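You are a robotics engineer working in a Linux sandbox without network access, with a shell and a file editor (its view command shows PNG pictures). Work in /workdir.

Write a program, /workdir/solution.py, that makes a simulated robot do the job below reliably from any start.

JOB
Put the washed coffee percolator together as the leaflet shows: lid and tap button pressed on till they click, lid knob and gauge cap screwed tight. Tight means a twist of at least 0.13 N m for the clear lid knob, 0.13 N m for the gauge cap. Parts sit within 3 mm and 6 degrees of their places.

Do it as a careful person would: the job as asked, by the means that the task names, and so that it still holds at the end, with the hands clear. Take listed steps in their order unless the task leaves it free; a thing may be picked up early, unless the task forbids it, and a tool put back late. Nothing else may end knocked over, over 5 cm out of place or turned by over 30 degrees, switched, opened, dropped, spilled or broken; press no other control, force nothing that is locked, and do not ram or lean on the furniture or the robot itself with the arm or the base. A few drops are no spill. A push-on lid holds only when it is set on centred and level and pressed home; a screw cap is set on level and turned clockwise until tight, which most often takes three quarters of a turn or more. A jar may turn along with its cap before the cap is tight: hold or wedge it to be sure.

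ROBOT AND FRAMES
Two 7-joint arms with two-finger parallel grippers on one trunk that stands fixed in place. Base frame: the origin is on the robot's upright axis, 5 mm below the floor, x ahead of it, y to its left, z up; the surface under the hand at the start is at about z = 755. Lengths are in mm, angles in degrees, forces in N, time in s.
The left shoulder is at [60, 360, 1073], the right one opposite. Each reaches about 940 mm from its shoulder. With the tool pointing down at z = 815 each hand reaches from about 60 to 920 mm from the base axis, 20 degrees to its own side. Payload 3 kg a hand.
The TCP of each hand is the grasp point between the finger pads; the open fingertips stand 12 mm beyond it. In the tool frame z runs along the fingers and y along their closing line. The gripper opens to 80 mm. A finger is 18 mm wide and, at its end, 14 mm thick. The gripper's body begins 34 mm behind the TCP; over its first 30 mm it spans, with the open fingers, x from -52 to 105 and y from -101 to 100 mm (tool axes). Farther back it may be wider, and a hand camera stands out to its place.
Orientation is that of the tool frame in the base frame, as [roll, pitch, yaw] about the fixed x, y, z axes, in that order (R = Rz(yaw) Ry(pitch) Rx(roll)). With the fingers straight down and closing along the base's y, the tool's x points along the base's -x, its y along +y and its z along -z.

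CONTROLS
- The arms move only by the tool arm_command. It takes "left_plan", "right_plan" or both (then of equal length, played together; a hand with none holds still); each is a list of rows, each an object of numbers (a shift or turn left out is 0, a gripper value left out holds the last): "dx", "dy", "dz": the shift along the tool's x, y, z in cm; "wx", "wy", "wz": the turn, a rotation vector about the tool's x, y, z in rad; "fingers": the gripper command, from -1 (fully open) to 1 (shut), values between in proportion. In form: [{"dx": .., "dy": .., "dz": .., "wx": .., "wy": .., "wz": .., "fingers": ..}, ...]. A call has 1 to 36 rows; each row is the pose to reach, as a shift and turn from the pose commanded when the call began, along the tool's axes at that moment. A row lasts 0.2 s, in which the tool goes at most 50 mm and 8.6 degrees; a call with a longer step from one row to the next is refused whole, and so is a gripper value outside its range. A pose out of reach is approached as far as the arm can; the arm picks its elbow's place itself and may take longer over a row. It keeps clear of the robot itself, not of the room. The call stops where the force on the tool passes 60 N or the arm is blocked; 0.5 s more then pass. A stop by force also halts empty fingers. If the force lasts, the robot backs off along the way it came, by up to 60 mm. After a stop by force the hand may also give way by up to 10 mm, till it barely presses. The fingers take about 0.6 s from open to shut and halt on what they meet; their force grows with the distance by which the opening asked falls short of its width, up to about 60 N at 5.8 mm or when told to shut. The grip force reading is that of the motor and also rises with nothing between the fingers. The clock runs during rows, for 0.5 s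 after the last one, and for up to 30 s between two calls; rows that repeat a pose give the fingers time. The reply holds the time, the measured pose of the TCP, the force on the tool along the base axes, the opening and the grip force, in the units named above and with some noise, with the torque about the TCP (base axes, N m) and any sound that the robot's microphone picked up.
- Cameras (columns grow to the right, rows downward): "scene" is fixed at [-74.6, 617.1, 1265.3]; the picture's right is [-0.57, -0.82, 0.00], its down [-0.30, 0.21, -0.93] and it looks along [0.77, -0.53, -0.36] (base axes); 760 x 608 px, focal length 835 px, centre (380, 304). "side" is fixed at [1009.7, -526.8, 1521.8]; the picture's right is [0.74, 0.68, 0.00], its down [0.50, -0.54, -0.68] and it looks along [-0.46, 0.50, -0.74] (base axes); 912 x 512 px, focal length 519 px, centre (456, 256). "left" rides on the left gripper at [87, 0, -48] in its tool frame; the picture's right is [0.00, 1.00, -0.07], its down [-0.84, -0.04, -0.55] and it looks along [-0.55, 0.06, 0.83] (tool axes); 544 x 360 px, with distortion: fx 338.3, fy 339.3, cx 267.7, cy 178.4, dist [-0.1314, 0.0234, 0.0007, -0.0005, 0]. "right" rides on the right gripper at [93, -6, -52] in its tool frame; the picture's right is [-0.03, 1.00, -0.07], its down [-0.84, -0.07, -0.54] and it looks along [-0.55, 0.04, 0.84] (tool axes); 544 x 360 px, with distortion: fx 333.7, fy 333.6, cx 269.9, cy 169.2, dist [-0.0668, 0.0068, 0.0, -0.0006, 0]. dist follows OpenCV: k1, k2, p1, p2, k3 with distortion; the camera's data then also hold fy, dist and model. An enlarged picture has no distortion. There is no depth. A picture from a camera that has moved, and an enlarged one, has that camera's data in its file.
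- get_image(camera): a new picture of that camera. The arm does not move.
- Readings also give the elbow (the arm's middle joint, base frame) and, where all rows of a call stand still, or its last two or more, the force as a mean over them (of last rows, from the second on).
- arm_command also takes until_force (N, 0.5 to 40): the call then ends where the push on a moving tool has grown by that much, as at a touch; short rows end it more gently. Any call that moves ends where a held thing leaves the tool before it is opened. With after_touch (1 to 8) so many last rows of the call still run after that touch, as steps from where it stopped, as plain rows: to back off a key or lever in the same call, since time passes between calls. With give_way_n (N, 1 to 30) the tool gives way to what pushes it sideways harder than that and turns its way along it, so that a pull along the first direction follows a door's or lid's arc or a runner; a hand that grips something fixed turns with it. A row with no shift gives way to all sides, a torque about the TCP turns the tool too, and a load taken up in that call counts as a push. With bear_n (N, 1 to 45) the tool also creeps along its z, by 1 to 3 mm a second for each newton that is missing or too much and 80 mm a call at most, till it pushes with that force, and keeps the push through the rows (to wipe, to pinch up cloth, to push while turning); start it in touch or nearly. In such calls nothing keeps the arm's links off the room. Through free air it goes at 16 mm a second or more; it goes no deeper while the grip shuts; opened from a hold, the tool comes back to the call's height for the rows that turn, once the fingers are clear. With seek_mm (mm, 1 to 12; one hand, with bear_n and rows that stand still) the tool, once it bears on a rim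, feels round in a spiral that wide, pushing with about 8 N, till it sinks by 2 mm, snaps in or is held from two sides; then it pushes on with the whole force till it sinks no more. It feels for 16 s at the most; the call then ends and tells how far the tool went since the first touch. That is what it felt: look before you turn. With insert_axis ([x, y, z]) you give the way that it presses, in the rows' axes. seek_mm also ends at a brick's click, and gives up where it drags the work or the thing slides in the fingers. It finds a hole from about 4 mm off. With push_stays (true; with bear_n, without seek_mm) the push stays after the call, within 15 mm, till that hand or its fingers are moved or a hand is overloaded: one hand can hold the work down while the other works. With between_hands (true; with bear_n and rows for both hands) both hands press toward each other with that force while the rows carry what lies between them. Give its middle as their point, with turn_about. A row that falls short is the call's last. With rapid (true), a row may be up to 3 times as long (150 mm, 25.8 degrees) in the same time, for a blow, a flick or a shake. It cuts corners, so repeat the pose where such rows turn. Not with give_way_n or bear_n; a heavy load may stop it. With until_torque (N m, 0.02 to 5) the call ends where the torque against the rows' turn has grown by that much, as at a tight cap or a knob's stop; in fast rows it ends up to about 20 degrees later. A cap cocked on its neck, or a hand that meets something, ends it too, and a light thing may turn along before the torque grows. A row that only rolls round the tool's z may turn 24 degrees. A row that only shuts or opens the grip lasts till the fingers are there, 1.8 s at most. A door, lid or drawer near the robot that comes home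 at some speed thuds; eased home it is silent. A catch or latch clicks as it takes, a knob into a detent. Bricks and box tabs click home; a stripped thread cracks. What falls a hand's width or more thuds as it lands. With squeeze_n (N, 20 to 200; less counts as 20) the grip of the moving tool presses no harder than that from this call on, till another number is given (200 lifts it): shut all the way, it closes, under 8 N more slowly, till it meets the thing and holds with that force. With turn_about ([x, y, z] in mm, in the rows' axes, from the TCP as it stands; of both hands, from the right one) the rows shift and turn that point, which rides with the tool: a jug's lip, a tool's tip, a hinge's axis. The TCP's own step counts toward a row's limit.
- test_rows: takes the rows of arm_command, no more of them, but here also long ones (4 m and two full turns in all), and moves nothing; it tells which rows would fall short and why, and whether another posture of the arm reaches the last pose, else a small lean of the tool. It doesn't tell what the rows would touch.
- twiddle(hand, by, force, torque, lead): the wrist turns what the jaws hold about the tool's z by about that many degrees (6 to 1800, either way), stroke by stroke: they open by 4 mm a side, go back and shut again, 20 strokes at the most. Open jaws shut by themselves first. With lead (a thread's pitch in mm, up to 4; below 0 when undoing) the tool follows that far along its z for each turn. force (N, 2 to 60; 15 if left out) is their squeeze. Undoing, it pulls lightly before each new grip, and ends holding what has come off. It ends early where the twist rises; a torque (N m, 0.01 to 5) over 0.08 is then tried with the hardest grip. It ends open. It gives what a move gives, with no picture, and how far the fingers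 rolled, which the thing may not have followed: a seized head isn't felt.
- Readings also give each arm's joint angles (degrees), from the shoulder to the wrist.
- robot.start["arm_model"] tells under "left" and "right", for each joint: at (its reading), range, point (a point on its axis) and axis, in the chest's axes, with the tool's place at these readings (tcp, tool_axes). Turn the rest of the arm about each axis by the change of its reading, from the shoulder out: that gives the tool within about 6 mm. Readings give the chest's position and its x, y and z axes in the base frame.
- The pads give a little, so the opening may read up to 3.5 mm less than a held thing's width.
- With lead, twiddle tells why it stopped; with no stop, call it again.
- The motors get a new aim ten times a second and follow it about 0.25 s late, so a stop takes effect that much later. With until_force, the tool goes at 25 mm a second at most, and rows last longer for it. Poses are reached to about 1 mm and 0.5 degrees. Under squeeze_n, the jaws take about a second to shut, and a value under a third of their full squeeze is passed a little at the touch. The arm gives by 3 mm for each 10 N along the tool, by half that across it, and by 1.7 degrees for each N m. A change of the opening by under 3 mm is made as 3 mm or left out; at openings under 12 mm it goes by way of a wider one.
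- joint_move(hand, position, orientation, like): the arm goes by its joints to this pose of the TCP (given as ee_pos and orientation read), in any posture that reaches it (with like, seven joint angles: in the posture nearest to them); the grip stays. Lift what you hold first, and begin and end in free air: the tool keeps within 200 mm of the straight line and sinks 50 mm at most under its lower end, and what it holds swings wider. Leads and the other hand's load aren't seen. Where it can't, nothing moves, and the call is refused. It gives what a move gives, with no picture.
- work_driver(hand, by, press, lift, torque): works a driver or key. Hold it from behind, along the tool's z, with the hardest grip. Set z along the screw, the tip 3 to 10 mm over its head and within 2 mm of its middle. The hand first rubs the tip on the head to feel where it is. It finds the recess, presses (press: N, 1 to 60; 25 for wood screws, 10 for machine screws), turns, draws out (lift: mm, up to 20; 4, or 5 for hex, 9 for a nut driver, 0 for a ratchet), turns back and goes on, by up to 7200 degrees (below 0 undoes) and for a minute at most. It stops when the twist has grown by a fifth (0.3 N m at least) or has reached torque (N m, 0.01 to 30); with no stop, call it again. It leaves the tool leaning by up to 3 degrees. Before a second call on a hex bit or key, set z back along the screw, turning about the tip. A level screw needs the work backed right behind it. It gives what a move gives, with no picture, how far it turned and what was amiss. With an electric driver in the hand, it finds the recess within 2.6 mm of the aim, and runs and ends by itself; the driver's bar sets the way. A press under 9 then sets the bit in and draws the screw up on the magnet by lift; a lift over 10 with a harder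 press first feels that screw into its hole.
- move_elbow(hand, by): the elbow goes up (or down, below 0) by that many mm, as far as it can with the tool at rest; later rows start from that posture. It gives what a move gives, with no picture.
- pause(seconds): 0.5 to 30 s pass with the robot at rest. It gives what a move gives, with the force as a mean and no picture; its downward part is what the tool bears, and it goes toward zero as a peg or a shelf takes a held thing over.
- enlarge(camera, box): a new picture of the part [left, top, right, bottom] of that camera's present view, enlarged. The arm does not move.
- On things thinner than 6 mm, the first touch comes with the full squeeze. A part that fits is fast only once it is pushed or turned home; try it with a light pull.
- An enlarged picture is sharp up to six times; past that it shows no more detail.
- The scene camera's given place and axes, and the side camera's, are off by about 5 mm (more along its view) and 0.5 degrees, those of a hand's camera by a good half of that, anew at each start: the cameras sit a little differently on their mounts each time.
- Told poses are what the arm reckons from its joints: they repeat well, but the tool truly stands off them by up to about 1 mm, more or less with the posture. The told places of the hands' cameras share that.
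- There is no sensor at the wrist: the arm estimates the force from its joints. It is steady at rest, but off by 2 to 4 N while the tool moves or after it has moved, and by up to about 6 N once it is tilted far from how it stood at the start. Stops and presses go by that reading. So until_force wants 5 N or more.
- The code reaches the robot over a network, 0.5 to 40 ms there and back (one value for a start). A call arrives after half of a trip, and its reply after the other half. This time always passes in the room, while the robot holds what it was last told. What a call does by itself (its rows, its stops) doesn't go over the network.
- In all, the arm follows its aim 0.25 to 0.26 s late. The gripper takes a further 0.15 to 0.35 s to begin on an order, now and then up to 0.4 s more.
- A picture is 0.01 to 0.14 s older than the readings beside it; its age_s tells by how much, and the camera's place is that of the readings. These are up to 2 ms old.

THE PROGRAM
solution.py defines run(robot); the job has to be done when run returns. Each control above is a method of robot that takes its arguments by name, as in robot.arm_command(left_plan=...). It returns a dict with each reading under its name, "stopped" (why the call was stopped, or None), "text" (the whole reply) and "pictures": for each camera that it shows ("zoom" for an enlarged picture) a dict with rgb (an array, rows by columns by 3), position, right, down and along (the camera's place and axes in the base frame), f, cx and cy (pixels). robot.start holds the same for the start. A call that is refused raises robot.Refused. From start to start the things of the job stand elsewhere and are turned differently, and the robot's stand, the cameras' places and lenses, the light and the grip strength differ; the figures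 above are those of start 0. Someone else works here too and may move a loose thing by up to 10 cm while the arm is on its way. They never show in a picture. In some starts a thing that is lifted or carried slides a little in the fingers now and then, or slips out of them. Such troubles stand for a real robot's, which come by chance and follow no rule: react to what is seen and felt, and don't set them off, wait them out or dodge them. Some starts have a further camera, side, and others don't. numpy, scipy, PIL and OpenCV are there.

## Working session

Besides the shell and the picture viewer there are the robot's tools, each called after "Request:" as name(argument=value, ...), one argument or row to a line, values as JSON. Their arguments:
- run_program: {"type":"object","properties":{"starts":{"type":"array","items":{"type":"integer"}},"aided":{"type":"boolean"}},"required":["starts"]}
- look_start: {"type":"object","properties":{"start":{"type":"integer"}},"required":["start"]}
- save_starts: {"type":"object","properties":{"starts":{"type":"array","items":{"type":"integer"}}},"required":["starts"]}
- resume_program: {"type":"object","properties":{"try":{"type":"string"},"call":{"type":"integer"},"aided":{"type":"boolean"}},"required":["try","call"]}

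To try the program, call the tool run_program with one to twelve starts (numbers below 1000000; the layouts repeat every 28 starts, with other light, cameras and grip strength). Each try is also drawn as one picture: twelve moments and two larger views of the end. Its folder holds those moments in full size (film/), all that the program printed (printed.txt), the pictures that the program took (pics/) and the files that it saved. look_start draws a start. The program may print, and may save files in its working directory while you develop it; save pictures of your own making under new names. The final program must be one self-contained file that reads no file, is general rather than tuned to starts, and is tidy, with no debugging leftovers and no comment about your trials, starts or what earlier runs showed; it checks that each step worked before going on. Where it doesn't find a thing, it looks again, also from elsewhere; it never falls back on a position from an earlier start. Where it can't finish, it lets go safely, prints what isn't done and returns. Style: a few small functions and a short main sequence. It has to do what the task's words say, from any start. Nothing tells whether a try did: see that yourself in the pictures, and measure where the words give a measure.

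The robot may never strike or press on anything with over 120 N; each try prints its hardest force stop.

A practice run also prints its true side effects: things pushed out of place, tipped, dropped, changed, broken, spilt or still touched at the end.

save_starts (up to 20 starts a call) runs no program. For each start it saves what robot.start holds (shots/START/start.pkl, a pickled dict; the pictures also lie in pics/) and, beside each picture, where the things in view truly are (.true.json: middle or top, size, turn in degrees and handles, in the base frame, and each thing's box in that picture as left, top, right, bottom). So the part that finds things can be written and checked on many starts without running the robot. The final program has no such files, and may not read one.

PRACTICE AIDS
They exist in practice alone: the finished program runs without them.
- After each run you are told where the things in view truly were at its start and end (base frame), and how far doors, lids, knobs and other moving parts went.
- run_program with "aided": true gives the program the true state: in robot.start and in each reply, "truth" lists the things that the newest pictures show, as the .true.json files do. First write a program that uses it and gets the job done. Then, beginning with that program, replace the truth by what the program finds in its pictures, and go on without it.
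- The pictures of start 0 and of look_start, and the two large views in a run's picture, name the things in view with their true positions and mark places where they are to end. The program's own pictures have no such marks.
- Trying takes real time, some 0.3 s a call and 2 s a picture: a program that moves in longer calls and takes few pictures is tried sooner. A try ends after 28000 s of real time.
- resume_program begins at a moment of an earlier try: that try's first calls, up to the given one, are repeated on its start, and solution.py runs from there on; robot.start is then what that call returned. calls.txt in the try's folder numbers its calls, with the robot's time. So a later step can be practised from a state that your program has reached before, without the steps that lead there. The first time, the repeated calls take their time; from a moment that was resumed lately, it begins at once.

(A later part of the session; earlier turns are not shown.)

```bash
cd /workdir && wc -l src/*.py && cat src/a_geo.py src/b_shapes.py
```

```text
  153 src/a_geo.py
   53 src/b_shapes.py
  173 src/c_vis.py
  136 src/d_hand.py
  213 src/e_bench.py
  145 src/f_plan.py
  311 src/g_work.py
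 1184 total
"""Put a coffee percolator together.

Every part is a solid of revolution, so it is found by laying its outline on the edges in the
hand cameras' pictures. Lengths are in mm, for a percolator of nominal size; angles in degrees.
"""
import re
from collections import namedtuple
from contextlib import suppress
from copy import copy
from functools import cached_property, lru_cache, partial
from itertools import product
from operator import itemgetter

import cv2
import numpy as np
from scipy.spatial import KDTree
from scipy.spatial.transform import Rotation

X, Y, UP = np.eye(3)
FINGERS_DOWN = np.diag([-1., 1, -1])
norm = np.linalg.norm
inv = np.linalg.inv
first = itemgetter(0)


class Trouble(Exception):
    """A step did not work."""


def need(condition, otherwise):
    if not condition:
        raise Trouble(otherwise)


# ------------------------------------------------------------------ geometry

def unit(v):
    return v / (norm(v, axis=-1, keepdims=True) + 1e-12)


def turn(vector):
    return Rotation.from_rotvec(vector, degrees=True).as_matrix()


def heading(angle):
    return turn(angle * UP) @ X


def bearing(v):
    return np.degrees(np.arctan2(v[1], v[0]))


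def wrap(angle):
    return (angle + 180) % 360 - 180


def frame(at=(0, 0, 0), axes=np.eye(3)):
    pose = np.eye(4)
    pose[:3, :3], pose[:3, 3] = axes, at
    return pose


def apply(pose, points):
    return points @ pose[:3, :3].T + pose[:3, 3]


def shifted(pose, by):
    return frame(by) @ pose


def grid(*axes):
    return np.stack(np.meshgrid(*axes, indexing="ij"), -1).reshape(-1, len(axes)).astype(float)


def block(*spans):
    """Points that fill a box."""
    return grid(*[np.linspace(low, high, int(high - low) // 6 + 2) for low, high in spans])


def between(a, b):
    """The least turn that brings direction a to direction b."""
    return turn(unit(np.cross(a, b)) * np.degrees(np.arccos(np.clip(unit(a) @ unit(b), -1, 1))))


def tilt(pose):
    return np.degrees(np.arccos(np.clip(unit(pose[:3, 2])[2], -1, 1)))


def flipped(shape, pose):
    """The pose turned end over end."""
    return pose @ frame(2 * shape.middle, turn(180 * X))


def attitude(yaw, lean=0, roll=0):
    """Tool axes: fingers down, swung by lean away from the camera's side, then turned by yaw."""
    return Rotation.from_euler("ZYX", [yaw, -lean, roll], degrees=True).as_matrix() @ FINGERS_DOWN


class Shape:
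    """A solid of revolution: its (radius, height) profile, and the corners that show as rings.

    lit marks rings whose inside is brighter (1) or darker (-1) than their outside.
    Above the height clear, the solid hides nothing.
    """

    def __init__(self, profile, rings, lit=None, clear=np.inf):
        self.profile, self.rings, self.lit = np.array(profile, float), rings, lit or {}
        self.radius, self.height = self.profile.max(0)
        self.low = self.profile[:, 1].min()
        self.middle = UP * (self.low + self.height) / 2
        self.solid = np.zeros((int(8 * (self.height - self.low)) + 34, int(8 * self.radius) + 18), np.uint8)
        cv2.fillPoly(self.solid, [np.int32(8 * (self.profile.clip(0, [np.inf, clear]) - [0, self.low - 2]) + .5)], 1)
        self.solid = cv2.erode(self.solid, np.ones((3, 3)))
        skin = np.vstack([np.linspace(a, b, int(norm(b - a) / 8) + 1, endpoint=False)
                          for a, b in zip(self.profile, self.profile[1:])])
        self.cloud = np.array([(r * np.cos(a), r * np.sin(a), z) for r, z in skin
                               for a in np.linspace(0, 2 * np.pi, int(r) + 8)])

    def inside(self, points):
        row = np.clip(8 * (points[..., 2] - self.low + 2) + .5, 0, self.solid.shape[0] - 1)
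        col = np.clip(8 * np.hypot(points[..., 0], points[..., 1]) + .5, 0, self.solid.shape[1] - 1)
        return self.solid[row.astype(int), col.astype(int)] > 0

    def outline(self, eye, step):
        """The edges seen from eye, about step radians apart, as rows of point, tangent and lit."""
        sight = eye - self.middle
        rows = self.edges(round(np.arcsin(unit(sight)[2]) * 30) / 30, 1.1 ** round(np.log(norm(sight)) / np.log(1.1)),
                          step)
        spin = turn(bearing(sight) * UP).T
        return np.hstack([rows[:, :3] @ spin, rows[:, 3:6] @ spin, rows[:, 6:]])

    @lru_cache(5000)
    def edges(self, elevation, distance, step):
        eye, rows = self.middle + distance * (np.cos(elevation) * X + np.sin(elevation) * UP), []

        def add(r, z, a, tangent, lit=0):
            rows.append(np.column_stack(np.broadcast_arrays(r * np.cos(a), r * np.sin(a), z, *tangent, lit)))

        for i in self.rings:
            r, z = self.profile[i]
            a = np.linspace(0, 2 * np.pi, int(np.clip(6.3 * r / step / distance, 8, 90)), endpoint=False)
            add(r, z, a, (-np.sin(a), np.cos(a), 0), self.lit.get(i, 0))
        for (r0, z0), (r1, z1) in zip(self.profile, self.profile[1:]):
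            slope = (r1 - r0) / max(z1 - z0, 1e-6)
            cosine = (r0 + slope * (eye[2] - z0)) / eye[0]
            if z1 > z0 and np.hypot(r1 - r0, z1 - z0) > 2.5 and abs(cosine) < 1:
                n = int(np.clip((z1 - z0) * np.cos(elevation) / step / distance, 1, 40))
                z = z0 + (z1 - z0) * (np.arange(n) + .5) / n
                for a in np.arccos(cosine) * np.array([-1, 1]):
                    add(r0 + slope * (z - z0), z, a, (slope * np.cos(a), slope * np.sin(a), 1))
        rows = np.vstack(rows)
        depth = np.arange(.7, 3 * self.radius, .8)[:, None]
        return rows[~self.inside(rows[:, None, :3] + unit(eye - rows[:, None, :3]) * depth).any(1)]
# ------------------------------------------------------------------ the percolator

RIM = Shape([(67.9, 208.6), (65.3, 208.6)], [0, 1], {0: 1, 1: -1})
BODY = Shape([(0, 45), (67.9, 45), (67.9, 208.6), (65.3, 208.6), (65.3, 50), (0, 50)], [2])
SOCKET = Shape([(0, 0), (10, 0), (10, 19), (6.3, 19), (6.3, 1), (0, 1)], [1, 2, 3])
GAUGE = Shape([(0, 153.7), (12.5, 153.7), (12.5, 171.3), (9.6, 171.3), (9.6, 178.1), (8.8, 179), (6.5, 177.6),
               (6.5, 155), (0, 155)], [1, 2, 3, 4, 6])
TAP = Shape([(0, 28), (5.5, 28), (11.6, 44), (11.6, 73.7), (6.8, 73.7), (6.8, 82), (5.4, 83.5), (0, 83.5)],
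            [1, 3, 4, 5, 6])
STEM = Shape([(0, 0), (17.5, 0), (19.4, 1.4), (19.4, 7.3), (4.9, 15.1), (4.9, 63.7), (9.7, 67.5), (9.7, 69.5),
              (4.9, 69.5), (4.9, 158.8), (2.8, 160.9), (0, 160.9)], [2, 7, 10])
SPRING = Shape([(0, 0), (8.5, 0), (8.5, 18.6), (0, 18.6)], [1, 2])
COLLAR = Shape([(0, 0), (13.5, 0), (13.4, 9.6), (6.5, 9.6), (5.6, 8.6), (5.6, .5), (0, .5)], [1, 2, 3, 4])
BASKET = Shape([(0, 0), (50.5, .5), (50.5, 41.6), (48, 41.6), (48, 2.8), (8.6, 2.8), (8.6, 42), (5.7, 42),
                (5.7, 3), (0, 3)], [1, 2, 3, 5, 6, 7])
SPREADER = Shape([(0, 0), (52.3, 0), (52.3, 2.8), (10.5, 2.8), (10.5, 17.4), (5.7, 17.4), (5.7, 1), (0, 1)],
                 [1, 2, 3, 4, 5])
LID = Shape([(0, 0), (64.8, 0), (64.8, 7.4), (70.8, 7.4), (70.8, 10.2), (20.1, 11.6), (20.1, 25.3), (14.4, 25.3),
             (14.4, 32.5), (11.6, 33.4), (11.6, 20), (0, 20)], [3, 4, 5, 6, 7, 8, 9])
KNOB = Shape([(0, 0), (17.8, 0), (18.2, 9.3), (15, 9.3), (18.3, 9.3), (18.5, 17.9), (17.6, 21), (15.9, 23.8),
              (12.8, 26.4), (9, 28.2), (0, 29.3)], [1, 2, 3], clear=9.3)
TUBE = Shape([(0, 0), (5.8, 0), (5.8, 131), (4.8, 132), (0, 132)], [1, 2, 3])
CAP = Shape([(0, 0), (13.4, 0), (13.4, 23.3), (13.1, 25.6), (11.7, 27.1), (0, 27.1)], [1, 3, 4])
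BUTTON = Shape([(0, 0), (12.6, 0), (12.6, 19.4), (0, 22.3)], [1, 2])


COVER = Shape(LID.profile + [0, 201.4], LID.rings)
GREEN, TINTS = (-.5, 1, -.5), {BUTTON: (5, -5, 0), COLLAR: (5, 0, -5)}

# The pot's frame has its origin on the table and its x axis toward the tap.
CENTRE, AT_GAUGE, AT_TAP, HANDLE = np.zeros(3), 97.4 * heading(42.8), 113 * X, 97.3
POT = [Shape([(76, 0), (76, 50), (68, 50), (68, 208.6), (65, 208.6)], []).cloud,
       *[block((68, 100), (-28, 28), (171, 182)) @ turn(side * UP) for side in (-HANDLE, HANDLE)],
       np.vstack([TAP.cloud + AT_TAP, block((76, 105), (-9, 9), (45, 65))]),
       np.vstack([GAUGE.cloud + AT_GAUGE, SPRING.cloud + .8 * AT_GAUGE + 152 * UP]),
       np.vstack([BUTTON.cloud + share * AT_GAUGE + 51 * UP for share in (.8, 1)])]
LEAFLET = grid([0], range(-230, 231, 10), range(-16, 330, 8))
LEAFLET[:, 0] = .53 * LEAFLET[:, 2].clip(0)

# grip: the grasp point's height over the part's base, and width: the part's width there. site and mark: where on
# the pot it goes, and what shows that place. mouth, rest and seat: the heights of its base as it meets the pot, when
# it is set on, and when it is home. fastened: whether it is pressed or screwed home. tilts: how it may lie.
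Part = namedtuple("Part", "name shape grip width site mark mouth rest seat fastened tilts")
PARTS = [Part("pump stem", STEM, 151, 10, CENTRE, RIM, 209, 45, 45, False, (96, 90, 82, 73)),
         Part("basket spring", SPRING, 16, 17, CENTRE, RIM, 206, 114.5, 114.5, False, (90,)),
         Part("brass collar", COLLAR, 13, 27, CENTRE, RIM, 206, 134, 134, False, (90,)),
         Part("coffee basket", BASKET, 42, 17, CENTRE, RIM, 206, 144, 144, False, (90,)),
         Part("spreader plate", SPREADER, 17, 21, CENTRE, RIM, 206, 186, 186, False, ()),
         Part("lid", LID, 25, 41, CENTRE, RIM, 209, 202.3, 201, True, ()),
         Part("lid knob", KNOB, 15, 37, CENTRE, COVER, 234, 233.6, 226.7, True, (90, 180)),
         Part("gauge tube", TUBE, 126, 12, AT_GAUGE, GAUGE, 179, 68, 60.5, False, (90, 85)),
         Part("gauge cap", CAP, 23, 27, AT_GAUGE, GAUGE, 193, 177.5, 171.3, True, (90, 180)),
         Part("tap button", BUTTON, 18, 25, AT_TAP, TAP, 84, 75.5, 73.7, True, (90, 180))]
```

```bash
cd /workdir && cat src/c_vis.py src/d_hand.py
```

```text
# ------------------------------------------------------------------ seeing

class View:
    """A hand camera's picture with its colour gradients."""

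    def __init__(self, picture, hand):
        self.rgb, self.f, self.hand = picture["rgb"], picture["f"], hand
        self.centre, self.size = np.array([picture["cx"], picture["cy"]]) - .5, np.array(self.rgb.shape[1::-1])
        self.given = camera_pose(picture)
        smooth = cv2.GaussianBlur(22 * np.sqrt(np.float32(self.rgb) + 30), (0, 0), 1)
        self.gx, self.gy = (cv2.Sobel(smooth, -1, dx, 1 - dx) / 8 for dx in (1, 0))
        self.noise = max(.25, np.percentile(np.sqrt((self.gx ** 2 + self.gy ** 2).sum(2)), 25))
        self.open = np.pad(np.ones(self.size[::-1] - 6, np.uint8), 3)

    @property
    def camera(self):
        """The transform from the base frame to the camera's."""
        return inv(shifted(self.given @ self.hand.mount, self.hand.bias))

    def pixels(self, points):
        """Where points, given in the camera's frame, show."""
        return self.centre + self.f * points[..., :2] / np.maximum(points[..., 2:], 1)

    def index(self, pixels):
        return tuple(np.clip(pixels[..., k] + .5, 0, self.size[k] - 1).astype(int) for k in (1, 0))

    def shown(self, points):
        """The share of these points of the base frame that can be seen."""
        return self.open[self.index(self.pixels(apply(self.camera, points)))].mean()

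    def cover(self, points):
        """Leave out the part of the picture that a known thing fills."""
        hull = cv2.convexHull(np.int32(self.pixels(apply(self.camera, points)).clip(-9999, 9999)))
        cv2.polylines(cv2.fillConvexPoly(self.open, hull, 0), [hull], True, 0, 7)

    def colours(self, points):
        """The shares of red, green and blue at points of the base frame; zero where they do not show."""
        index = self.index(self.pixels(apply(self.camera, points)))
        rgb = cv2.blur(self.rgb, (3, 3))[index] + 8.
        return rgb / rgb.sum(-1, keepdims=True) * self.open[index][..., None]

    def outline(self, shape, pose, spacing=5):
        """The edge rows of a shape at pose, in the camera's frame, spacing pixels apart."""
        return shape.outline(inv(pose)[:3, 3], spacing / self.f)

    def trace(self, rows, pose):
        """Pixels and normals of edge rows."""
        pixels = self.pixels(apply(pose, rows[:, :3]))
        along = self.pixels(apply(pose, rows[:, :3] + .1 * rows[:, 3:6])) - pixels
        return pixels, unit(along)[:, ::-1] * [1, -1]

    def strength(self, across, along):
        """How surely, from 0 to 1, there is an edge with these gradients across and along it."""
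        aligned = np.clip((across ** 2 - 3 * along ** 2) / (across ** 2 + along ** 2 + 1e-6), 0, 1)
        return aligned * across ** 2 / (across ** 2 + 9 * self.noise ** 2) * np.sqrt(across / (across + 4))

    def edges(self, pixels, normals, lit, reach):
        """Offsets and strengths of the edges met along each normal."""
        steps = np.arange(-reach, reach + .1, .5)
        spots = np.float32(pixels[:, None] + steps[:, None] * normals[:, None])
        gx, gy = (cv2.remap(g, spots, None, cv2.INTER_CUBIC) for g in (self.gx, self.gy))
        nx, ny = normals.T[:, :, None, None]
        slope = gx * nx + gy * ny
        across, along = norm(slope, axis=2), norm(gx * ny - gy * nx, axis=2)[:, 1:-1]
        before, here, after = across[:, :-2], across[:, 1:-1], across[:, 2:]
        peak = (here > before) & (here >= after) & (slope.sum(2)[:, 1:-1] * lit[:, None] >= 0)
        offset = steps[1:-1] + peak * .25 * (before - after) / np.minimum(before - 2 * here + after, -1e-6)
        return offset, peak * self.strength(here, along)

    @cached_property
    def ridges(self):
        """For 12 normals, how much more each pixel is an edge than its surroundings are."""
        slopes = [norm(self.gx * nx + self.gy * ny, axis=2) for nx, ny, _ in map(heading, range(0, 180, 15))]
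        maps = [self.strength(slopes[k], slopes[k - 6]) for k in range(12)]
        return np.float16([cv2.GaussianBlur(m, (0, 0), .8) - cv2.GaussianBlur(m, (0, 0), 12) for m in maps])

    def match(self, rows, pose, shifts):
        """How well edge rows lie on the picture's edges, for each shift of their pose in the base frame."""
        camera = self.camera
        normals = self.trace(rows, camera @ pose)[1]
        row, col = self.index(self.pixels(apply(camera @ pose, rows[:, :3]) + (shifts @ camera[:3, :3].T)[:, None]))
        ridges = np.float32(self.ridges[np.rint(bearing(normals.T) / 15).astype(int) % 12, row, col])
        return (ridges * self.open[row, col]).mean(1)


def camera_pose(picture):
    return frame(picture["position"], np.column_stack([picture[k] for k in ("right", "down", "along")]))


def sweep(views, shape, pose, shifts):
    """How well a shape shows in each view, for each shift of its pose."""
    scores = np.zeros((len(views), len(shifts)))
    tiles = shifts[:, :2] // 100 @ [1000, 1]
    for tile in np.unique(tiles):
        group = shifts[tiles == tile]
        there = shifted(pose, group.mean(0))
        for view, score in zip(views, scores):
            if view.shown(group + apply(pose, shape.middle)) or view.shown(apply(there, shape.cloud[::9])):
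                rows = view.outline(shape, view.camera @ there, 3)
                score[tiles == tile] = view.match(rows[::len(rows) // 90 + 1], there, group - group.mean(0))
    return scores


def peaks(scores, spots, count, apart=15):
    """The indices of the best spots that lie apart from each other."""
    scores, best = scores.copy(), []
    for _ in range(count):
        best.append(scores.argmax())
        scores[norm(spots - spots[best[-1]], axis=1) < apart] = -9
    return best


def adjust(scene, x, slack):
    """Lay outlines on the pictures' edges, starting up to about slack pixels off.

    scene(x) lists (view, shape, pose in the camera's frame) for the unknowns x, each expected
    within about 1 of zero. Returns x and, for each entry, the share of its outline that is found.
    """
    count = len(x)
    for step, blur in enumerate(np.geomspace(slack, .7, 9)):
        entries = scene(x)
        if step % 4 == 0:
            outlines = [view.outline(shape, pose) for view, shape, pose in entries]
        nudged = [scene(x + dx) for dx in 1e-3 * np.eye(count)]
        terms = []
        for i, ((view, _, pose), rows) in enumerate(zip(entries, outlines)):
            pixels, normals = view.trace(rows, pose)
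            offset, strength = view.edges(pixels, normals, rows[:, 6], round(3 * blur) + 2)
            moved = np.array([view.pixels(apply(other[i][2], rows[:, :3])) for other in nudged])
            shown = view.open[view.index(pixels)]
            terms.append((offset, strength * shown[:, None], 1e3 * ((moved - pixels) * normals).sum(2).T,
                          shown, np.full(len(rows), i)))
        offset, strength, rate, shown, entry = map(np.concatenate, zip(*terms))
        dx = np.zeros(count)
        for _ in range(6):
            pull = strength * np.exp(-.5 * ((offset - (rate @ dx)[:, None]) / blur) ** 2)
            total = pull.sum(1)
            found = total / (total + .15)
            weighted = rate.T * found / (4 * blur ** 2)
            aim = (pull * offset).sum(1) / (total + 1e-9)
            dx = np.linalg.solve(weighted @ rate + np.eye(count), weighted @ aim - x)
        x = x + dx
    return x, np.bincount(entry, found) / np.maximum(np.bincount(entry, shown), 10)


def fit(views, shape, pose, freedom, about=None):
    """Find a shape near a pose. freedom: the likely shifts and turns, in the frame about."""
    about = frame(apply(pose, shape.middle)) if about is None else about
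    basis = np.diag(np.pad(freedom, (0, 6 - len(freedom))))[np.flatnonzero(freedom)]
    cameras, local = [view.camera for view in views], inv(about) @ pose

    def placed(x):
        move = x @ basis
        return about @ frame(move[:3], turn(move[3:])) @ local

    trials = grid(*[np.linspace(-3, 3, 2 * min(int(4 * f), 12) + 1) * f * (f >= .25) for f in freedom[:3]])
    starts = trials @ np.linalg.pinv(basis)[:3]
    scores = sweep(views, shape, pose, trials @ about[:3, :3].T).mean(0) * (1 - .03 * (starts ** 2).sum(1))
    x, found = adjust(lambda x: [(v, shape, c @ placed(x)) for v, c in zip(views, cameras)], starts[scores.argmax()], 4)
    return placed(x), found


def fit_resting(views, shape, pose, spread):
    """Find a part near a pose: level, if it stands and does not show clearly better tilted."""
    seen, found = fit(views, shape, pose, [spread, spread, 2.5, 4, 4, 4])
    if not 45 < tilt(pose) < 135:
        middle, axis = apply(seen, shape.middle), seen[:3, 2]
        level = frame(middle, between(axis, axis * UP) @ seen[:3, :3]) @ frame(-shape.middle)
        level, shown = fit(views, shape, level, [spread, spread, 3])
        if shown.mean() > .9 * found.mean():
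            return level, shown
    return seen, found

# ------------------------------------------------------------------ hands

# A part in the fingers: its pose in the tool's frame, and the pose that it was taken from.
Load = namedtuple("Load", "part held taken")


class Hand:
    """One arm with its gripper and camera."""

    def __init__(self, robot, side):
        self.robot, self.side, self.sign = robot, side, 1 if side == "left" else -1
        self.shoulder = robot.start["chest position"] + np.array(robot.start["arm_model"][side]["point"][0])
        self.mount, self.bias, self.way, self.load = np.eye(4), np.zeros(3), [], None
        self.sounds, self.sag = [], 0
        self.note(robot.start)
        self.lens = robot.start["pictures"][side]
        self.camera = inv(self.pose) @ camera_pose(self.lens)

    def note(self, reply):
        axes = Rotation.from_euler("xyz", reply[self.side + "_orientation"], degrees=True).as_matrix()
        self.pose = frame(reply[self.side + "_ee_pos"] + self.bias, axes)
        self.at = self.pose[:3, 3]
        self.width = reply[self.side + "_gripper_width"]
        self.torque = reply[self.side + "_ft_torque"][2]
        self.sounds.append(str(reply.get("heard")))
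        self.reply = reply
        return reply

    def angles(self, pose):
        """Yaw, lean and roll of a tool pose, with the yaw in the range that the wrist can roll through."""
        yaw, pitch, roll = Rotation.from_matrix(pose[:3, :3] @ FINGERS_DOWN).as_euler("ZYX", degrees=True)
        return np.array([self.easy_yaw(pose) + wrap(yaw - self.easy_yaw(pose)), -pitch, roll])

    def easy_yaw(self, pose):
        return bearing(pose[:3, 3] - self.shoulder) - 45 * self.sign

    def stretch(self, pose):
        """By how much a tool pose lies beyond the arm's easy reach."""
        wrist = apply(inv(pose), self.shoulder) + 207 * UP
        return np.hypot(np.hypot(*wrist[:2]) - 88, wrist[2]) - 695

    def command(self, rows, **options):
        try:
            return self.note(self.robot.arm_command(**{self.side + "_plan": rows}, **options))
        except self.robot.Refused as refusal:
            raise Trouble(refusal) from refusal

    def rows(self, poses):
        moves = [inv(self.pose) @ pose for pose in poses]
        values = [[*m[:3, 3] / 10, *Rotation.from_matrix(m[:3, :3]).as_rotvec()] for m in moves]
        return [dict(zip(("dx", "dy", "dz", "wx", "wy", "wz"), map(float, row))) for row in values]

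    def line(self, goals, step):
        """Poses at most step mm and a row's turn apart, in straight lines through the goals."""
        stops, poses = [np.r_[pose[:3, 3], self.angles(pose)] for pose in (self.pose, *goals)], []
        for start, end in zip(stops, stops[1:]):
            count = int(max(norm((end - start)[:3]) / step, norm((end - start)[3:]) / 7.5)) + 1
            poses += [frame(p[:3], attitude(*p[3:])) for p in np.linspace(start, end, count + 1)[1:]]
        return poses

    def move(self, *goals, step=40):
        """Go through the goals and come to rest."""
        poses = self.line(goals, step) + [goals[-1]] * 2
        for row in range(0, len(poses), 36):
            stopped = self.command(self.rows(poses[row:row + 36]))["stopped"]
            need(not stopped, stopped)
        need(norm(goals[-1][:3, 3] - self.at) < 8, f"the {self.side} hand fell short")

    def settle(self, goal):
        for _ in range(3):
            if norm(goal[:3, 3] - self.at) > .35:
                self.move(goal, step=20)

    def feel(self, goal):
        """Go slowly to a goal; tells whether a touch ended the move."""
        return bool(self.command(self.rows(self.line([goal], 3 + norm(goal[:3, 3] - self.at) / 40)),
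                                 until_force=6)["stopped"])

    def reach(self, goal, name):
        """Go slowly down to a goal that should be free; a first stop may be noise."""
        touched = self.feel(goal) and self.feel(goal)
        need(self.at[2] < goal[2, 3] + 3, f"something is in the way of the {name}")
        self.settle(shifted(goal, touched * (self.at[2] + 1 - goal[2, 3]) * UP))

    def twist(self, by, step, sink=0, **options):
        """Roll clockwise about the fingers, sinking by so many mm; tells whether a torque ended the move."""
        shares = np.linspace(0, 1, int(abs(by) / step) + 2)[1:]
        rows = [{"wz": float(np.radians(by) * share), "dz": float(sink / 10 * share)} for share in shares]
        return "torque" in str(self.command(rows, **options)["stopped"])

    def bear(self, force, **options):
        """Push straight down. The arm gives as it does so, and then aims lower than it stands."""
        self.sag = 8 + .75 * force
        self.command([{}] * 15, bear_n=force, insert_axis=(-self.pose[2, :3]).tolist(), **options)

    def leave(self):
        """Go back up the way that the hand came down."""
        if self.sag:
            self.command(self.rows([shifted(self.pose, self.sag * UP)] * 3))
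            self.sag = 0
        way, self.way = [pose for pose in self.way[1:] if pose[2, 3] > self.at[2] + 1], []
        if way:
            self.move(shifted(self.pose, min(25, way[0][2, 3] - self.at[2]) * UP), *way, step=30)

    def open(self, width):
        self.command([{"fingers": float(np.clip(1 - width / 40, -1, 1))}] * 2)

    def shut(self, squeeze):
        self.command([{"fingers": 1}] * 2, squeeze_n=squeeze)

    def aimed(self, target, inward, lean, distance, off=(0, 0)):
        """A tool pose within reach whose camera has target at that distance, off its axis by (right, down)."""
        sight = apply(self.camera, distance * unit(np.array([*off, 1])))
        for more in range(0, 45, 3):
            axes = attitude(-self.sign * inward, lean + more / 2)
            pose = frame(target - axes @ sight + 2 * more * unit(self.shoulder - target), axes)
            if self.stretch(pose) < 0:
                break
        return pose

    def zoom(self, middle, half):
        """A picture of part of the view; its middle and half its size are shares of the whole."""
        middle = np.clip(middle, half, 1 - half)
        box = np.rint([(middle + way * half) * self.lens["rgb"].shape[1::-1] for way in (-1, 1)]).astype(int)
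        return View(self.robot.enlarge(camera=self.side, box=box.ravel().tolist())["pictures"]["zoom"], self)

    def look(self, target=None, radius=0):
        """A picture of everything in view, or of the ball round target."""
        if target is None:
            return self.zoom([.5, .5], .5)
        lens, spot = self.lens, apply(inv(self.pose @ self.camera @ self.mount), target)
        size, depth = lens["rgb"].shape[1::-1], max(spot[2], 1)
        ray = np.clip(spot[:2] / depth, -1, 1)
        pixel = [lens["cx"], lens["cy"]] + lens["f"] * ray * (1 + lens.get("dist", [0])[0] * ray @ ray)
        return self.zoom(pixel / size, np.clip(lens["f"] * radius / depth / size[1], 1 / 12, .5))
```

```bash
cd /workdir && cat src/e_bench.py src/f_plan.py
```

```text
# ------------------------------------------------------------------ the work place

class Bench:
    """The hands, and what is known of the pot, the loose parts and what stands round them."""

    def __init__(self, robot):
        self.hands = [Hand(robot, side) for side in ("left", "right")]
        self.pot, self.top, self.middle, self.leaflet, self.trays = frame([650, 0, 755]), RIM, None, None, []
        self.fitted, self.brought, self.loose, self.surveys = [], None, {}, 0

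    @property
    def scale(self):
        return norm(self.pot[:3, 0])

    def place(self, part, height):
        return self.pot @ frame(part.site + height * UP, turn(bearing(part.site) * UP))

    def percolator(self):
        """Clouds of points on the outside of the percolator, as far as it is built."""
        return ([apply(self.pot, cloud) for cloud in POT]
                + [apply(self.place(part, part.seat), part.shape.cloud) for part in self.fitted[5:]])

    def surroundings(self, but=None):
        """Points on the leaflet, the trays' rims and the loose parts."""
        rims = [np.linspace(a, b, 60) for corners in self.trays for a, b in zip(corners, np.roll(corners, 1, 0))]
        loose = [apply(pose, shape.cloud) for shape, pose in self.loose.items() if shape is not but]
        return np.vstack([self.leaflet, *rims, *loose])

    def obstacles(self, but=None):
        return np.vstack([*self.percolator(), self.surroundings(but)])

    def park(self, but=None):
        """Take the hands out of the way, with their cameras on the pot."""
        for hand in sorted(self.hands, key=lambda hand: -hand.at[2]):
            pose = hand.aimed(apply(self.pot, 170 * UP), 55, 15, 480)
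            if hand is not but and norm(pose[:3, 3] - hand.at) > 10:
                hand.move(pose)

    def other(self, hand):
        return self.hands[hand is self.hands[0]]

    def enter(self, hand, way):
        """Bring a hand to the upper end of a way down, with the other hand making room if it is idle."""
        other = self.other(hand)
        lack = 350 - min((other.at[1] - pose[1, 3]) * other.sign for pose in way)
        if lack > 60 and not other.way:
            other.move(shifted(other.pose, lack * other.sign * Y))
        hand.move(shifted(hand.pose, max(0, way[-1][2, 3] - hand.at[2]) * UP), way[-1])
        hand.way = way


def find_pot(bench):
    """Find the pot from afar."""
    for x, y in (380, 230), (470, 280), (320, 280):
        for hand in bench.hands:
            hand.move(frame([x, y * hand.sign, 1250], attitude(-28 * hand.sign, 7)))
        views = [hand.look() for hand in bench.hands]
        pot, spots = frame(axes=bench.pot[:3, :3]), grid(range(350, 900, 5), range(-280, 281, 5), range(720, 785, 6))
        scores = sweep(views, BODY if bench.top is RIM else COVER, pot, spots).mean(0)
        bench.pot, found = fit(views, bench.top, shifted(pot, spots[scores.argmax()]), [6, 6, 6])
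        if found.mean() > .3:
            return views
    raise Trouble("the pot is not to be seen")


def calibrate(bench):
    """Learn from the pot's rim how the cameras sit on the hands, and the pot's exact place and size."""
    rim, pots, views = apply(bench.pot, RIM.middle), [], []

    def unknowns(x):
        pot = frame(rim + 10 * x[:3], np.eye(3) * (1 + .03 * x[3])) @ frame(-RIM.middle)
        return pot, frame(3 * x[4:7], turn(.4 * x[7:]))

    def scene(x):
        pot, mount = unknowns(x)
        return [(view, RIM, inv(view.given @ mount) @ pot) for view in views if view.hand is hand]

    bench.park()
    for hand in bench.hands:
        for aim in ((-20, 0, 230), (20, 30, 220), (30, 0, 300, (.3 * hand.sign, -.2)), (30, -12, 180),
                    (90, 0, 230, (-.25 * hand.sign, 0))):
            hand.move(hand.aimed(rim, *aim))
            views.append(hand.look(rim, 115))
        bench.park()
        views.append(hand.look(rim - 40 * UP, 150))
        x, found = adjust(scene, np.zeros(10), 10)
        need(found.mean() > .45, "the pot's rim does not show well")
        pot, hand.mount = unknowns(x)
        pots.append(pot)
    bench.pot = np.mean(pots, 0)
    for hand, pot in zip(bench.hands, pots):
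        hand.bias = apply(bench.pot, RIM.middle) - apply(pot, RIM.middle)
        hand.note(hand.reply)
    return views


def find_front(bench, views):
    """Turn the pot's frame so that the tap and the gauge lie where the views show them."""
    turns = np.array([turn(angle * UP) for angle in np.arange(0, 360, .5)])
    scores = sum(sweep(views, shape, bench.pot, turns @ bench.pot[:3, :3] @ site).mean(0)
                 for shape, site in ((GAUGE, AT_GAUGE), (TAP, AT_TAP)))
    bench.pot = bench.pot @ frame(axes=turns[scores.argmax()])


def check_pot(bench):
    """Park the hands and see where the pot stands now."""
    for _ in range(2):
        bench.park()
        views = [hand.look(apply(bench.pot, 150 * UP), 150) for hand in bench.hands]
        fits = {top: fit(views, top, bench.pot, [4, 4, 0]) for top in (RIM, COVER)}
        top = max(fits, key=lambda top: fits[top][1].mean())
        if fits[top][1].mean() > .3:
            bench.pot, bench.top = fits[top][0], top
            return find_front(bench, views)
        find_pot(bench)
    raise Trouble("the pot does not show well")


def find_leaflet(bench, views):
    """Find the leaflet's stand, which overhangs the table behind the pot, by its front edge."""
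    edge, spots = grid([0], range(-170, 171, 10), [0], [0], [1], [0], [0]), grid(range(70, 330), [0], [151])
    poses = [frame(bench.pot[:3, 3], turn(angle * UP)) for angle in np.arange(-14, 14, .5)]
    scores = np.array([np.mean([view.match(edge, pose, spots) for view in views], 0) for pose in poses])
    pose, spot = np.unravel_index(scores.argmax(), scores.shape)
    bench.leaflet = apply(shifted(poses[pose], spots[spot]), LEAFLET)


def find_trays(bench, views):
    """Find the corners of the green trays' rims."""
    corner = bench.middle + [-360, -560, 12]
    spots = corner + 2 * grid(range(380), range(560), [0])
    green = np.sort([view.colours(spots) @ GREEN for view in views], 0)[-2].reshape(380, -1)
    mask = cv2.morphologyEx(np.uint8(green > .6 * np.percentile(green, 90)), cv2.MORPH_OPEN, np.ones((5, 5)))
    mask = cv2.morphologyEx(mask, cv2.MORPH_CLOSE, np.ones((45, 1)), borderValue=0)
    patches = cv2.findContours(mask, cv2.RETR_EXTERNAL, cv2.CHAIN_APPROX_SIMPLE)[0]
    bench.trays = [corner + cv2.boxPoints(cv2.minAreaRect(patch)) @ [2 * Y, 2 * X]
                   for patch in patches if cv2.contourArea(patch) > 9000]


def rate(stations, shape, pose, shifts):
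    """How well a shape shows from the two stations that see it best, for each shift of its pose."""
    scores = np.sort([sweep(views, shape, pose, shifts).max(0) for views in stations], 0)[-2:].mean(0)
    if shape in TINTS:
        spots = shifts[:, None] + apply(pose, shape.middle + 9 * np.array([X, Y, -X, -Y]))
        tint = np.max([view.colours(spots).mean(1) @ TINTS[shape] for views in stations for view in views], 0)
        scores *= tint.clip(.3, 1)
    return scores


def rate_alone(stations, shape, pose, shifts):
    """The same, less what also shows beyond the shape's ends, as the long edges of trays and tables do."""
    beyond = 145 * pose[:3, 2]
    scores = rate(stations, shape, pose, np.vstack([shifts, shifts + beyond, shifts - beyond])).reshape(3, -1)
    return scores[0] - scores[1:].max(0).clip(0) * (tilt(pose) > 45)


def search(bench, stations, shape, tilts):
    """The best place for a shape that rests at one of these tilts, with its score."""
    long, candidates, corners = shape.height > 100, [], np.vstack(bench.trays)[:, :2]
    low, high = corners.min(0) - [60, 110], corners.max(0) + [70, 110]
    for slant in tilts:
        lying = slant % 180 > 0
        coarse = [views[:1] if lying and long else views[1:] for views in stations]
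        pitch = 4 if lying and long else 2
        spots = grid(*map(np.arange, low, high, [pitch] * 2), [bench.pot[2, 3] + 4])
        for swing in range(0, 360, 5 if long else 24) if lying else [0]:
            axes = bench.scale * turn(swing * UP) @ turn(slant * Y)
            pose = frame(-axes @ shape.middle * [1, 1, 0] - (shape.cloud @ axes[2]).min() * UP, axes)
            if lying and not swing:
                middles = spots + apply(pose, shape.middle)
                spots = spots[np.max([views[0].colours(middles) @ GREEN for views in stations], 0) < .07]
            near = spots[np.argsort(rate(coarse, shape, pose, spots))[-100:]]
            scores = rate_alone(coarse, shape, pose, near)
            candidates += [(scores[i], shifted(pose, near[i])) for i in peaks(scores, near, 2 if lying else 5)]
    results = [(0, None)]
    for _, pose in sorted(candidates, key=first)[-20:]:
        views = [view for views in stations for view in views[1:] if view.shown(apply(pose, shape.cloud)) > .2]
        if views:
            pose, found = fit_resting(views, shape, pose, 1.5)
            results.append((rate_alone([s[1:] for s in stations], shape, pose, np.zeros((1, 3)))[0] * found.max(), pose))
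    return max(results, key=first)


def survey(bench, wanted):
    """Look over both sides of the table, from new places each time, and find the loose things."""
    stations = []
    ahead, aside, inward = [(0, 235, 10), (-50, 250, 35), (40, 130, -10), (20, 320, 20)][bench.surveys % 4]
    bench.surveys += 1
    bench.park()
    for hand in bench.hands:
        for aim in (inward, -10, 520), (inward + 70, -8, 450):
            hand.move(hand.aimed(bench.middle + [ahead, aside * hand.sign, 0], *aim))
            stations.append([hand.look(), *map(hand.zoom, grid([.275, .725], [.275, .725]), [.275] * 4)])
        bench.park()
    views = sum(stations, [])
    for view, cloud in product(views, [*bench.percolator(), bench.leaflet]):
        view.cover(cloud)
    if len(bench.trays) < 2:
        find_trays(bench, [station[0] for station in stations])
        need(len(bench.trays) > 1, "the trays are not to be seen")
    bench.loose = {}
    for shape in LID, STEM, BASKET, SPREADER, TUBE, BUTTON, KNOB, COLLAR, CAP, SOCKET, SPRING:
        if any(part.shape is shape for part in bench.fitted):
            continue
        score, pose = search(bench, stations, shape, [0])
        if shape is wanted.shape and score < .15:
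            score, pose = max((score, pose), search(bench, stations, shape, wanted.tilts), key=first)
        if score > .05:
            bench.loose[shape] = pose
            for view in views:
                view.cover(apply(pose, shape.cloud))


# ------------------------------------------------------------------ planning

# Opposite corners of boxes in the tool frame: the gripper's body, camera, wrist and plug, and a shut finger.
GRIPPER = np.array([[(-52, -101, -100), (32, 101, -34)], [(32, -30, -100), (106, 30, -48)],
                    [(-50, -50, -300), (50, 50, -100)], [(0, 0, -145), (75, 75, -105)]])
FINGER = np.array([[(-9.5, 0, -4), (9.5, 14, 12)], [(-10, 0, -34), (10, 22, -4)]])
SLOPES = np.array([(0, 0, 1), (-.25, 0, 1), (-.6, 0, 1), (0, .3, 1), (0, -.3, 1)])
PLAY, HOVER = 14, 30

# way: the tool's poses at the work, straight above it, and in free air. A risk under 1 is small.
Plan = namedtuple("Plan", "risk hand way")


def droop(lean):
    """How far below the grasp point the leaning fingertips reach."""
    return 12 * np.cos(np.radians(lean)) + 9.5 * abs(np.sin(np.radians(lean)))


def around(pose, held):
    """Tool poses all round a part's axis, with the part at pose and, in the tool's frame, at held."""
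    return [pose @ frame(axes=turn(angle * UP)) @ inv(held) for angle in range(0, 360, 15)]


def grasps(bench, part, pose, lean):
    """Tool poses for taking a part, whether it stands, lies or is upside down."""
    shape = part.shape
    if 45 < tilt(pose) < 135:
        point = apply(pose, max(shape.height - 14, .6 * shape.height) * UP)
        point[2] = max(point[2] - 9, apply(pose, shape.cloud)[:, 2].min() + 1.5) + droop(lean)
        return [frame(point, attitude(bearing(pose[:3, 2]) + flip, lean)) for flip in (0, 180)]
    if tilt(pose) > 90:
        pose = flipped(shape, pose)
    height = max(part.grip * bench.scale, droop(lean) + 1.5)
    return around(pose, inv(frame(height * UP, attitude(180, lean))) @ frame(axes=bench.scale * np.eye(3)))


def strain(hand, pose):
    """How near a tool pose comes to the arm's limits; about 1 at them."""
    yaw, lean, roll = hand.angles(pose)
    wound, crossed = (yaw - hand.easy_yaw(pose)) / 150, min(pose[1, 3] * hand.sign, 0) / 250
    return (np.exp(min(hand.stretch(pose) - 10, 99) / 6) + wound ** 10 + .1 * wound ** 2 + crossed ** 2
            + (lean / 50) ** 2 + (lean / 72) ** 12 + (roll / 30) ** 2)


def clearance(tool, lifts, points, opening):
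    """For each lift of the tool, the gap between the gripper and the nearest of the points."""
    finger = FINGER + opening / 2 * Y
    boxes = np.float32(np.vstack([GRIPPER, finger, finger * [1, -1, 1]]))
    middles = np.float32((tool[:3, 3] + lifts) @ tool[:3, :3])[:, None] + boxes.mean(1)
    x, y, z = (abs(row - middles[..., k, None]) - np.ptp(boxes, axis=1)[:, k, None] / 2
               for k, row in enumerate(np.float32(tool[:3, :3].T @ points.T)))
    return np.maximum(np.maximum(x, y), z).min((1, 2), initial=99)


def plan(bench, hand, tools, opening, load=None, rise=HOVER):
    """The safest of these tool poses, with a way from it straight up by rise and then on into free air.

    load is the shape and pose of a part that is in the fingers on that way.
    """
    shape, pose = load or (None, None)
    points = bench.obstacles(but=shape)
    points = points[norm((points - tools[0][:3, 3])[:, :2], axis=1) < 260]
    summit, plans = np.vstack(bench.percolator())[:, 2].max(), []
    for tool, slope in product(tools, SLOPES):
        belly = tool[2, 3] + (GRIPPER * tool[2, :3]).min(1).sum(1).min()
        lowest = min(belly - 25, tool[2, 3] - 37, apply(pose, shape.cloud)[:, 2].min() if load else np.inf)
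        lifts = rise * UP + np.linspace(0, max(summit + 25 - lowest - rise, 2) * slope, 7)
        way = [tool, shifted(tool, lifts[0]), shifted(tool, lifts[-1])]
        risk = max(strain(hand, way[0]), strain(hand, way[2])) + .1 * norm(slope[:2])
        gaps = [belly - bench.pot[2, 3] - 3]
        if risk < 9:
            clear = clearance(tool, np.vstack([CENTRE, lifts]), points, opening)
            gaps += [clear[0], clear[1:].min()]
            if load:
                local, steps = apply(inv(pose), points) - shape.middle, lifts @ inv(pose)[:3, :3].T
                x, y, z = np.float32(local.T)[:, None] - np.float32(steps.T)[..., None]
                gaps.append(np.maximum(np.hypot(x, y) - shape.radius, abs(z) - shape.height / 2).min())
        plans.append(Plan(risk + 1e4 * (risk >= 9) + np.exp(-np.clip(gaps, -20, None) / 4).sum(), hand, way))
    return min(plans, key=first)


def plan_insertion(bench, hand, load):
    """The way down to where a held part rests on the pot, or as far as the gripper has room."""
    part, held, _ = load
    pose, lifts = bench.place(part, part.rest - 3), grid([0], [0], np.arange(max(part.mouth - part.rest - 2, 1)))
    clear = clearance(pose @ inv(held), lifts, apply(bench.place(part, 0), part.mark.cloud), part.width)
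    short = lifts[np.flatnonzero(clear < (6 if part.mark is RIM else 1)).max(initial=0)]
    pose = shifted(pose, short)
    rise = bench.place(part, part.mouth + 15)[2, 3] - pose[2, 3]
    return plan(bench, hand, around(pose, held), part.width + PLAY, (part.shape, pose), rise)


def plan_setting_down(bench, hand, load):
    """The way down to a free place on a tray.

    A part that lies is turned so that it is easy to take next time; one that is upside down is laid on its side.
    """
    part, held, taken = load
    yaw, lean, _ = hand.angles(taken @ inv(held))
    shares = grid(*[np.linspace(.15, .85, 22)] * 2)
    spots = np.vstack([a + shares @ [b - a, d - a] for a, b, _, d in bench.trays]) - 7 * UP
    room = KDTree(bench.obstacles(but=part.shape)[:, :2]).query(spots[:, :2])[0]
    room = np.minimum(room, norm(spots - taken[:3, 3], axis=1) / 2)
    plans = []
    for spot in spots[peaks(room - 50 * ((spots[:, 1] - bench.pot[1, 3]) * hand.sign < 0), spots, 4, 50)]:
        if tilt(taken) < 45:
            pose = frame(spot, bench.pot[:3, :3])
            tools = around(pose, held)
        else:
            axes = attitude(yaw, lean + 70 * (tilt(taken) > 135))
            axes = turn((hand.easy_yaw(frame(spot)) - 95 * hand.sign - bearing(axes @ held[:3, 2])) * UP) @ axes
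            cloud = apply(frame(axes=axes) @ held, part.shape.cloud)
            tools = [frame(spot - [*cloud.mean(0)[:2], cloud[:, 2].min()], axes)]
            pose = tools[0] @ held
        plans.append(plan(bench, hand, tools, part.width + PLAY, (part.shape, pose), 12))
    return min(plans, key=first)


def plan_pick(bench, part, plan_next):
    """The hand and the grasp that are safest both for picking a part and for what follows."""
    pose, picks, plans = bench.loose[part.shape], [], []
    leans = (0, 12, 23, 29, 35) if tilt(pose) < 45 else (-45, -37, -25, 0, 24) if tilt(pose) < 135 else [-45]
    for hand, lean in product(bench.hands, leans):
        tools = grasps(bench, part, pose, lean)
        picks += [plan(bench, hand, group, part.width + PLAY, (part.shape, pose))
                  for group in ([tools] if len(tools) > 2 else zip(tools))]
    for risk, hand, way in sorted(picks, key=first):
        if not plans or risk < min(map(first, plans)):
            plans.append(Plan(risk + plan_next(bench, hand, Load(part, inv(way[0]) @ pose, pose)).risk, hand, way))
    return min(plans, key=first)


def plan_pot_shift(bench, part):
    """The shift that takes the pot farthest from a part, while it stays clear of all else and between the trays."""
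    table = cv2.convexHull(np.float32(np.vstack(bench.trays)[:, :2]))
    others, skin = KDTree(bench.surroundings()), np.vstack(bench.percolator())[::5]

    def merit(shift):
        at = bench.pot[:3, 3] + shift
        gap = min(others.query(skin + shift)[0].min(), cv2.pointPolygonTest(table, at[:2].tolist(), True) - 65, 15)
        return norm(at - bench.loose[part.shape][:3, 3]) + 10 * gap

    return max((length * heading(angle) for length in (40, 70, 100) for angle in range(0, 360, 15)), key=merit)
```

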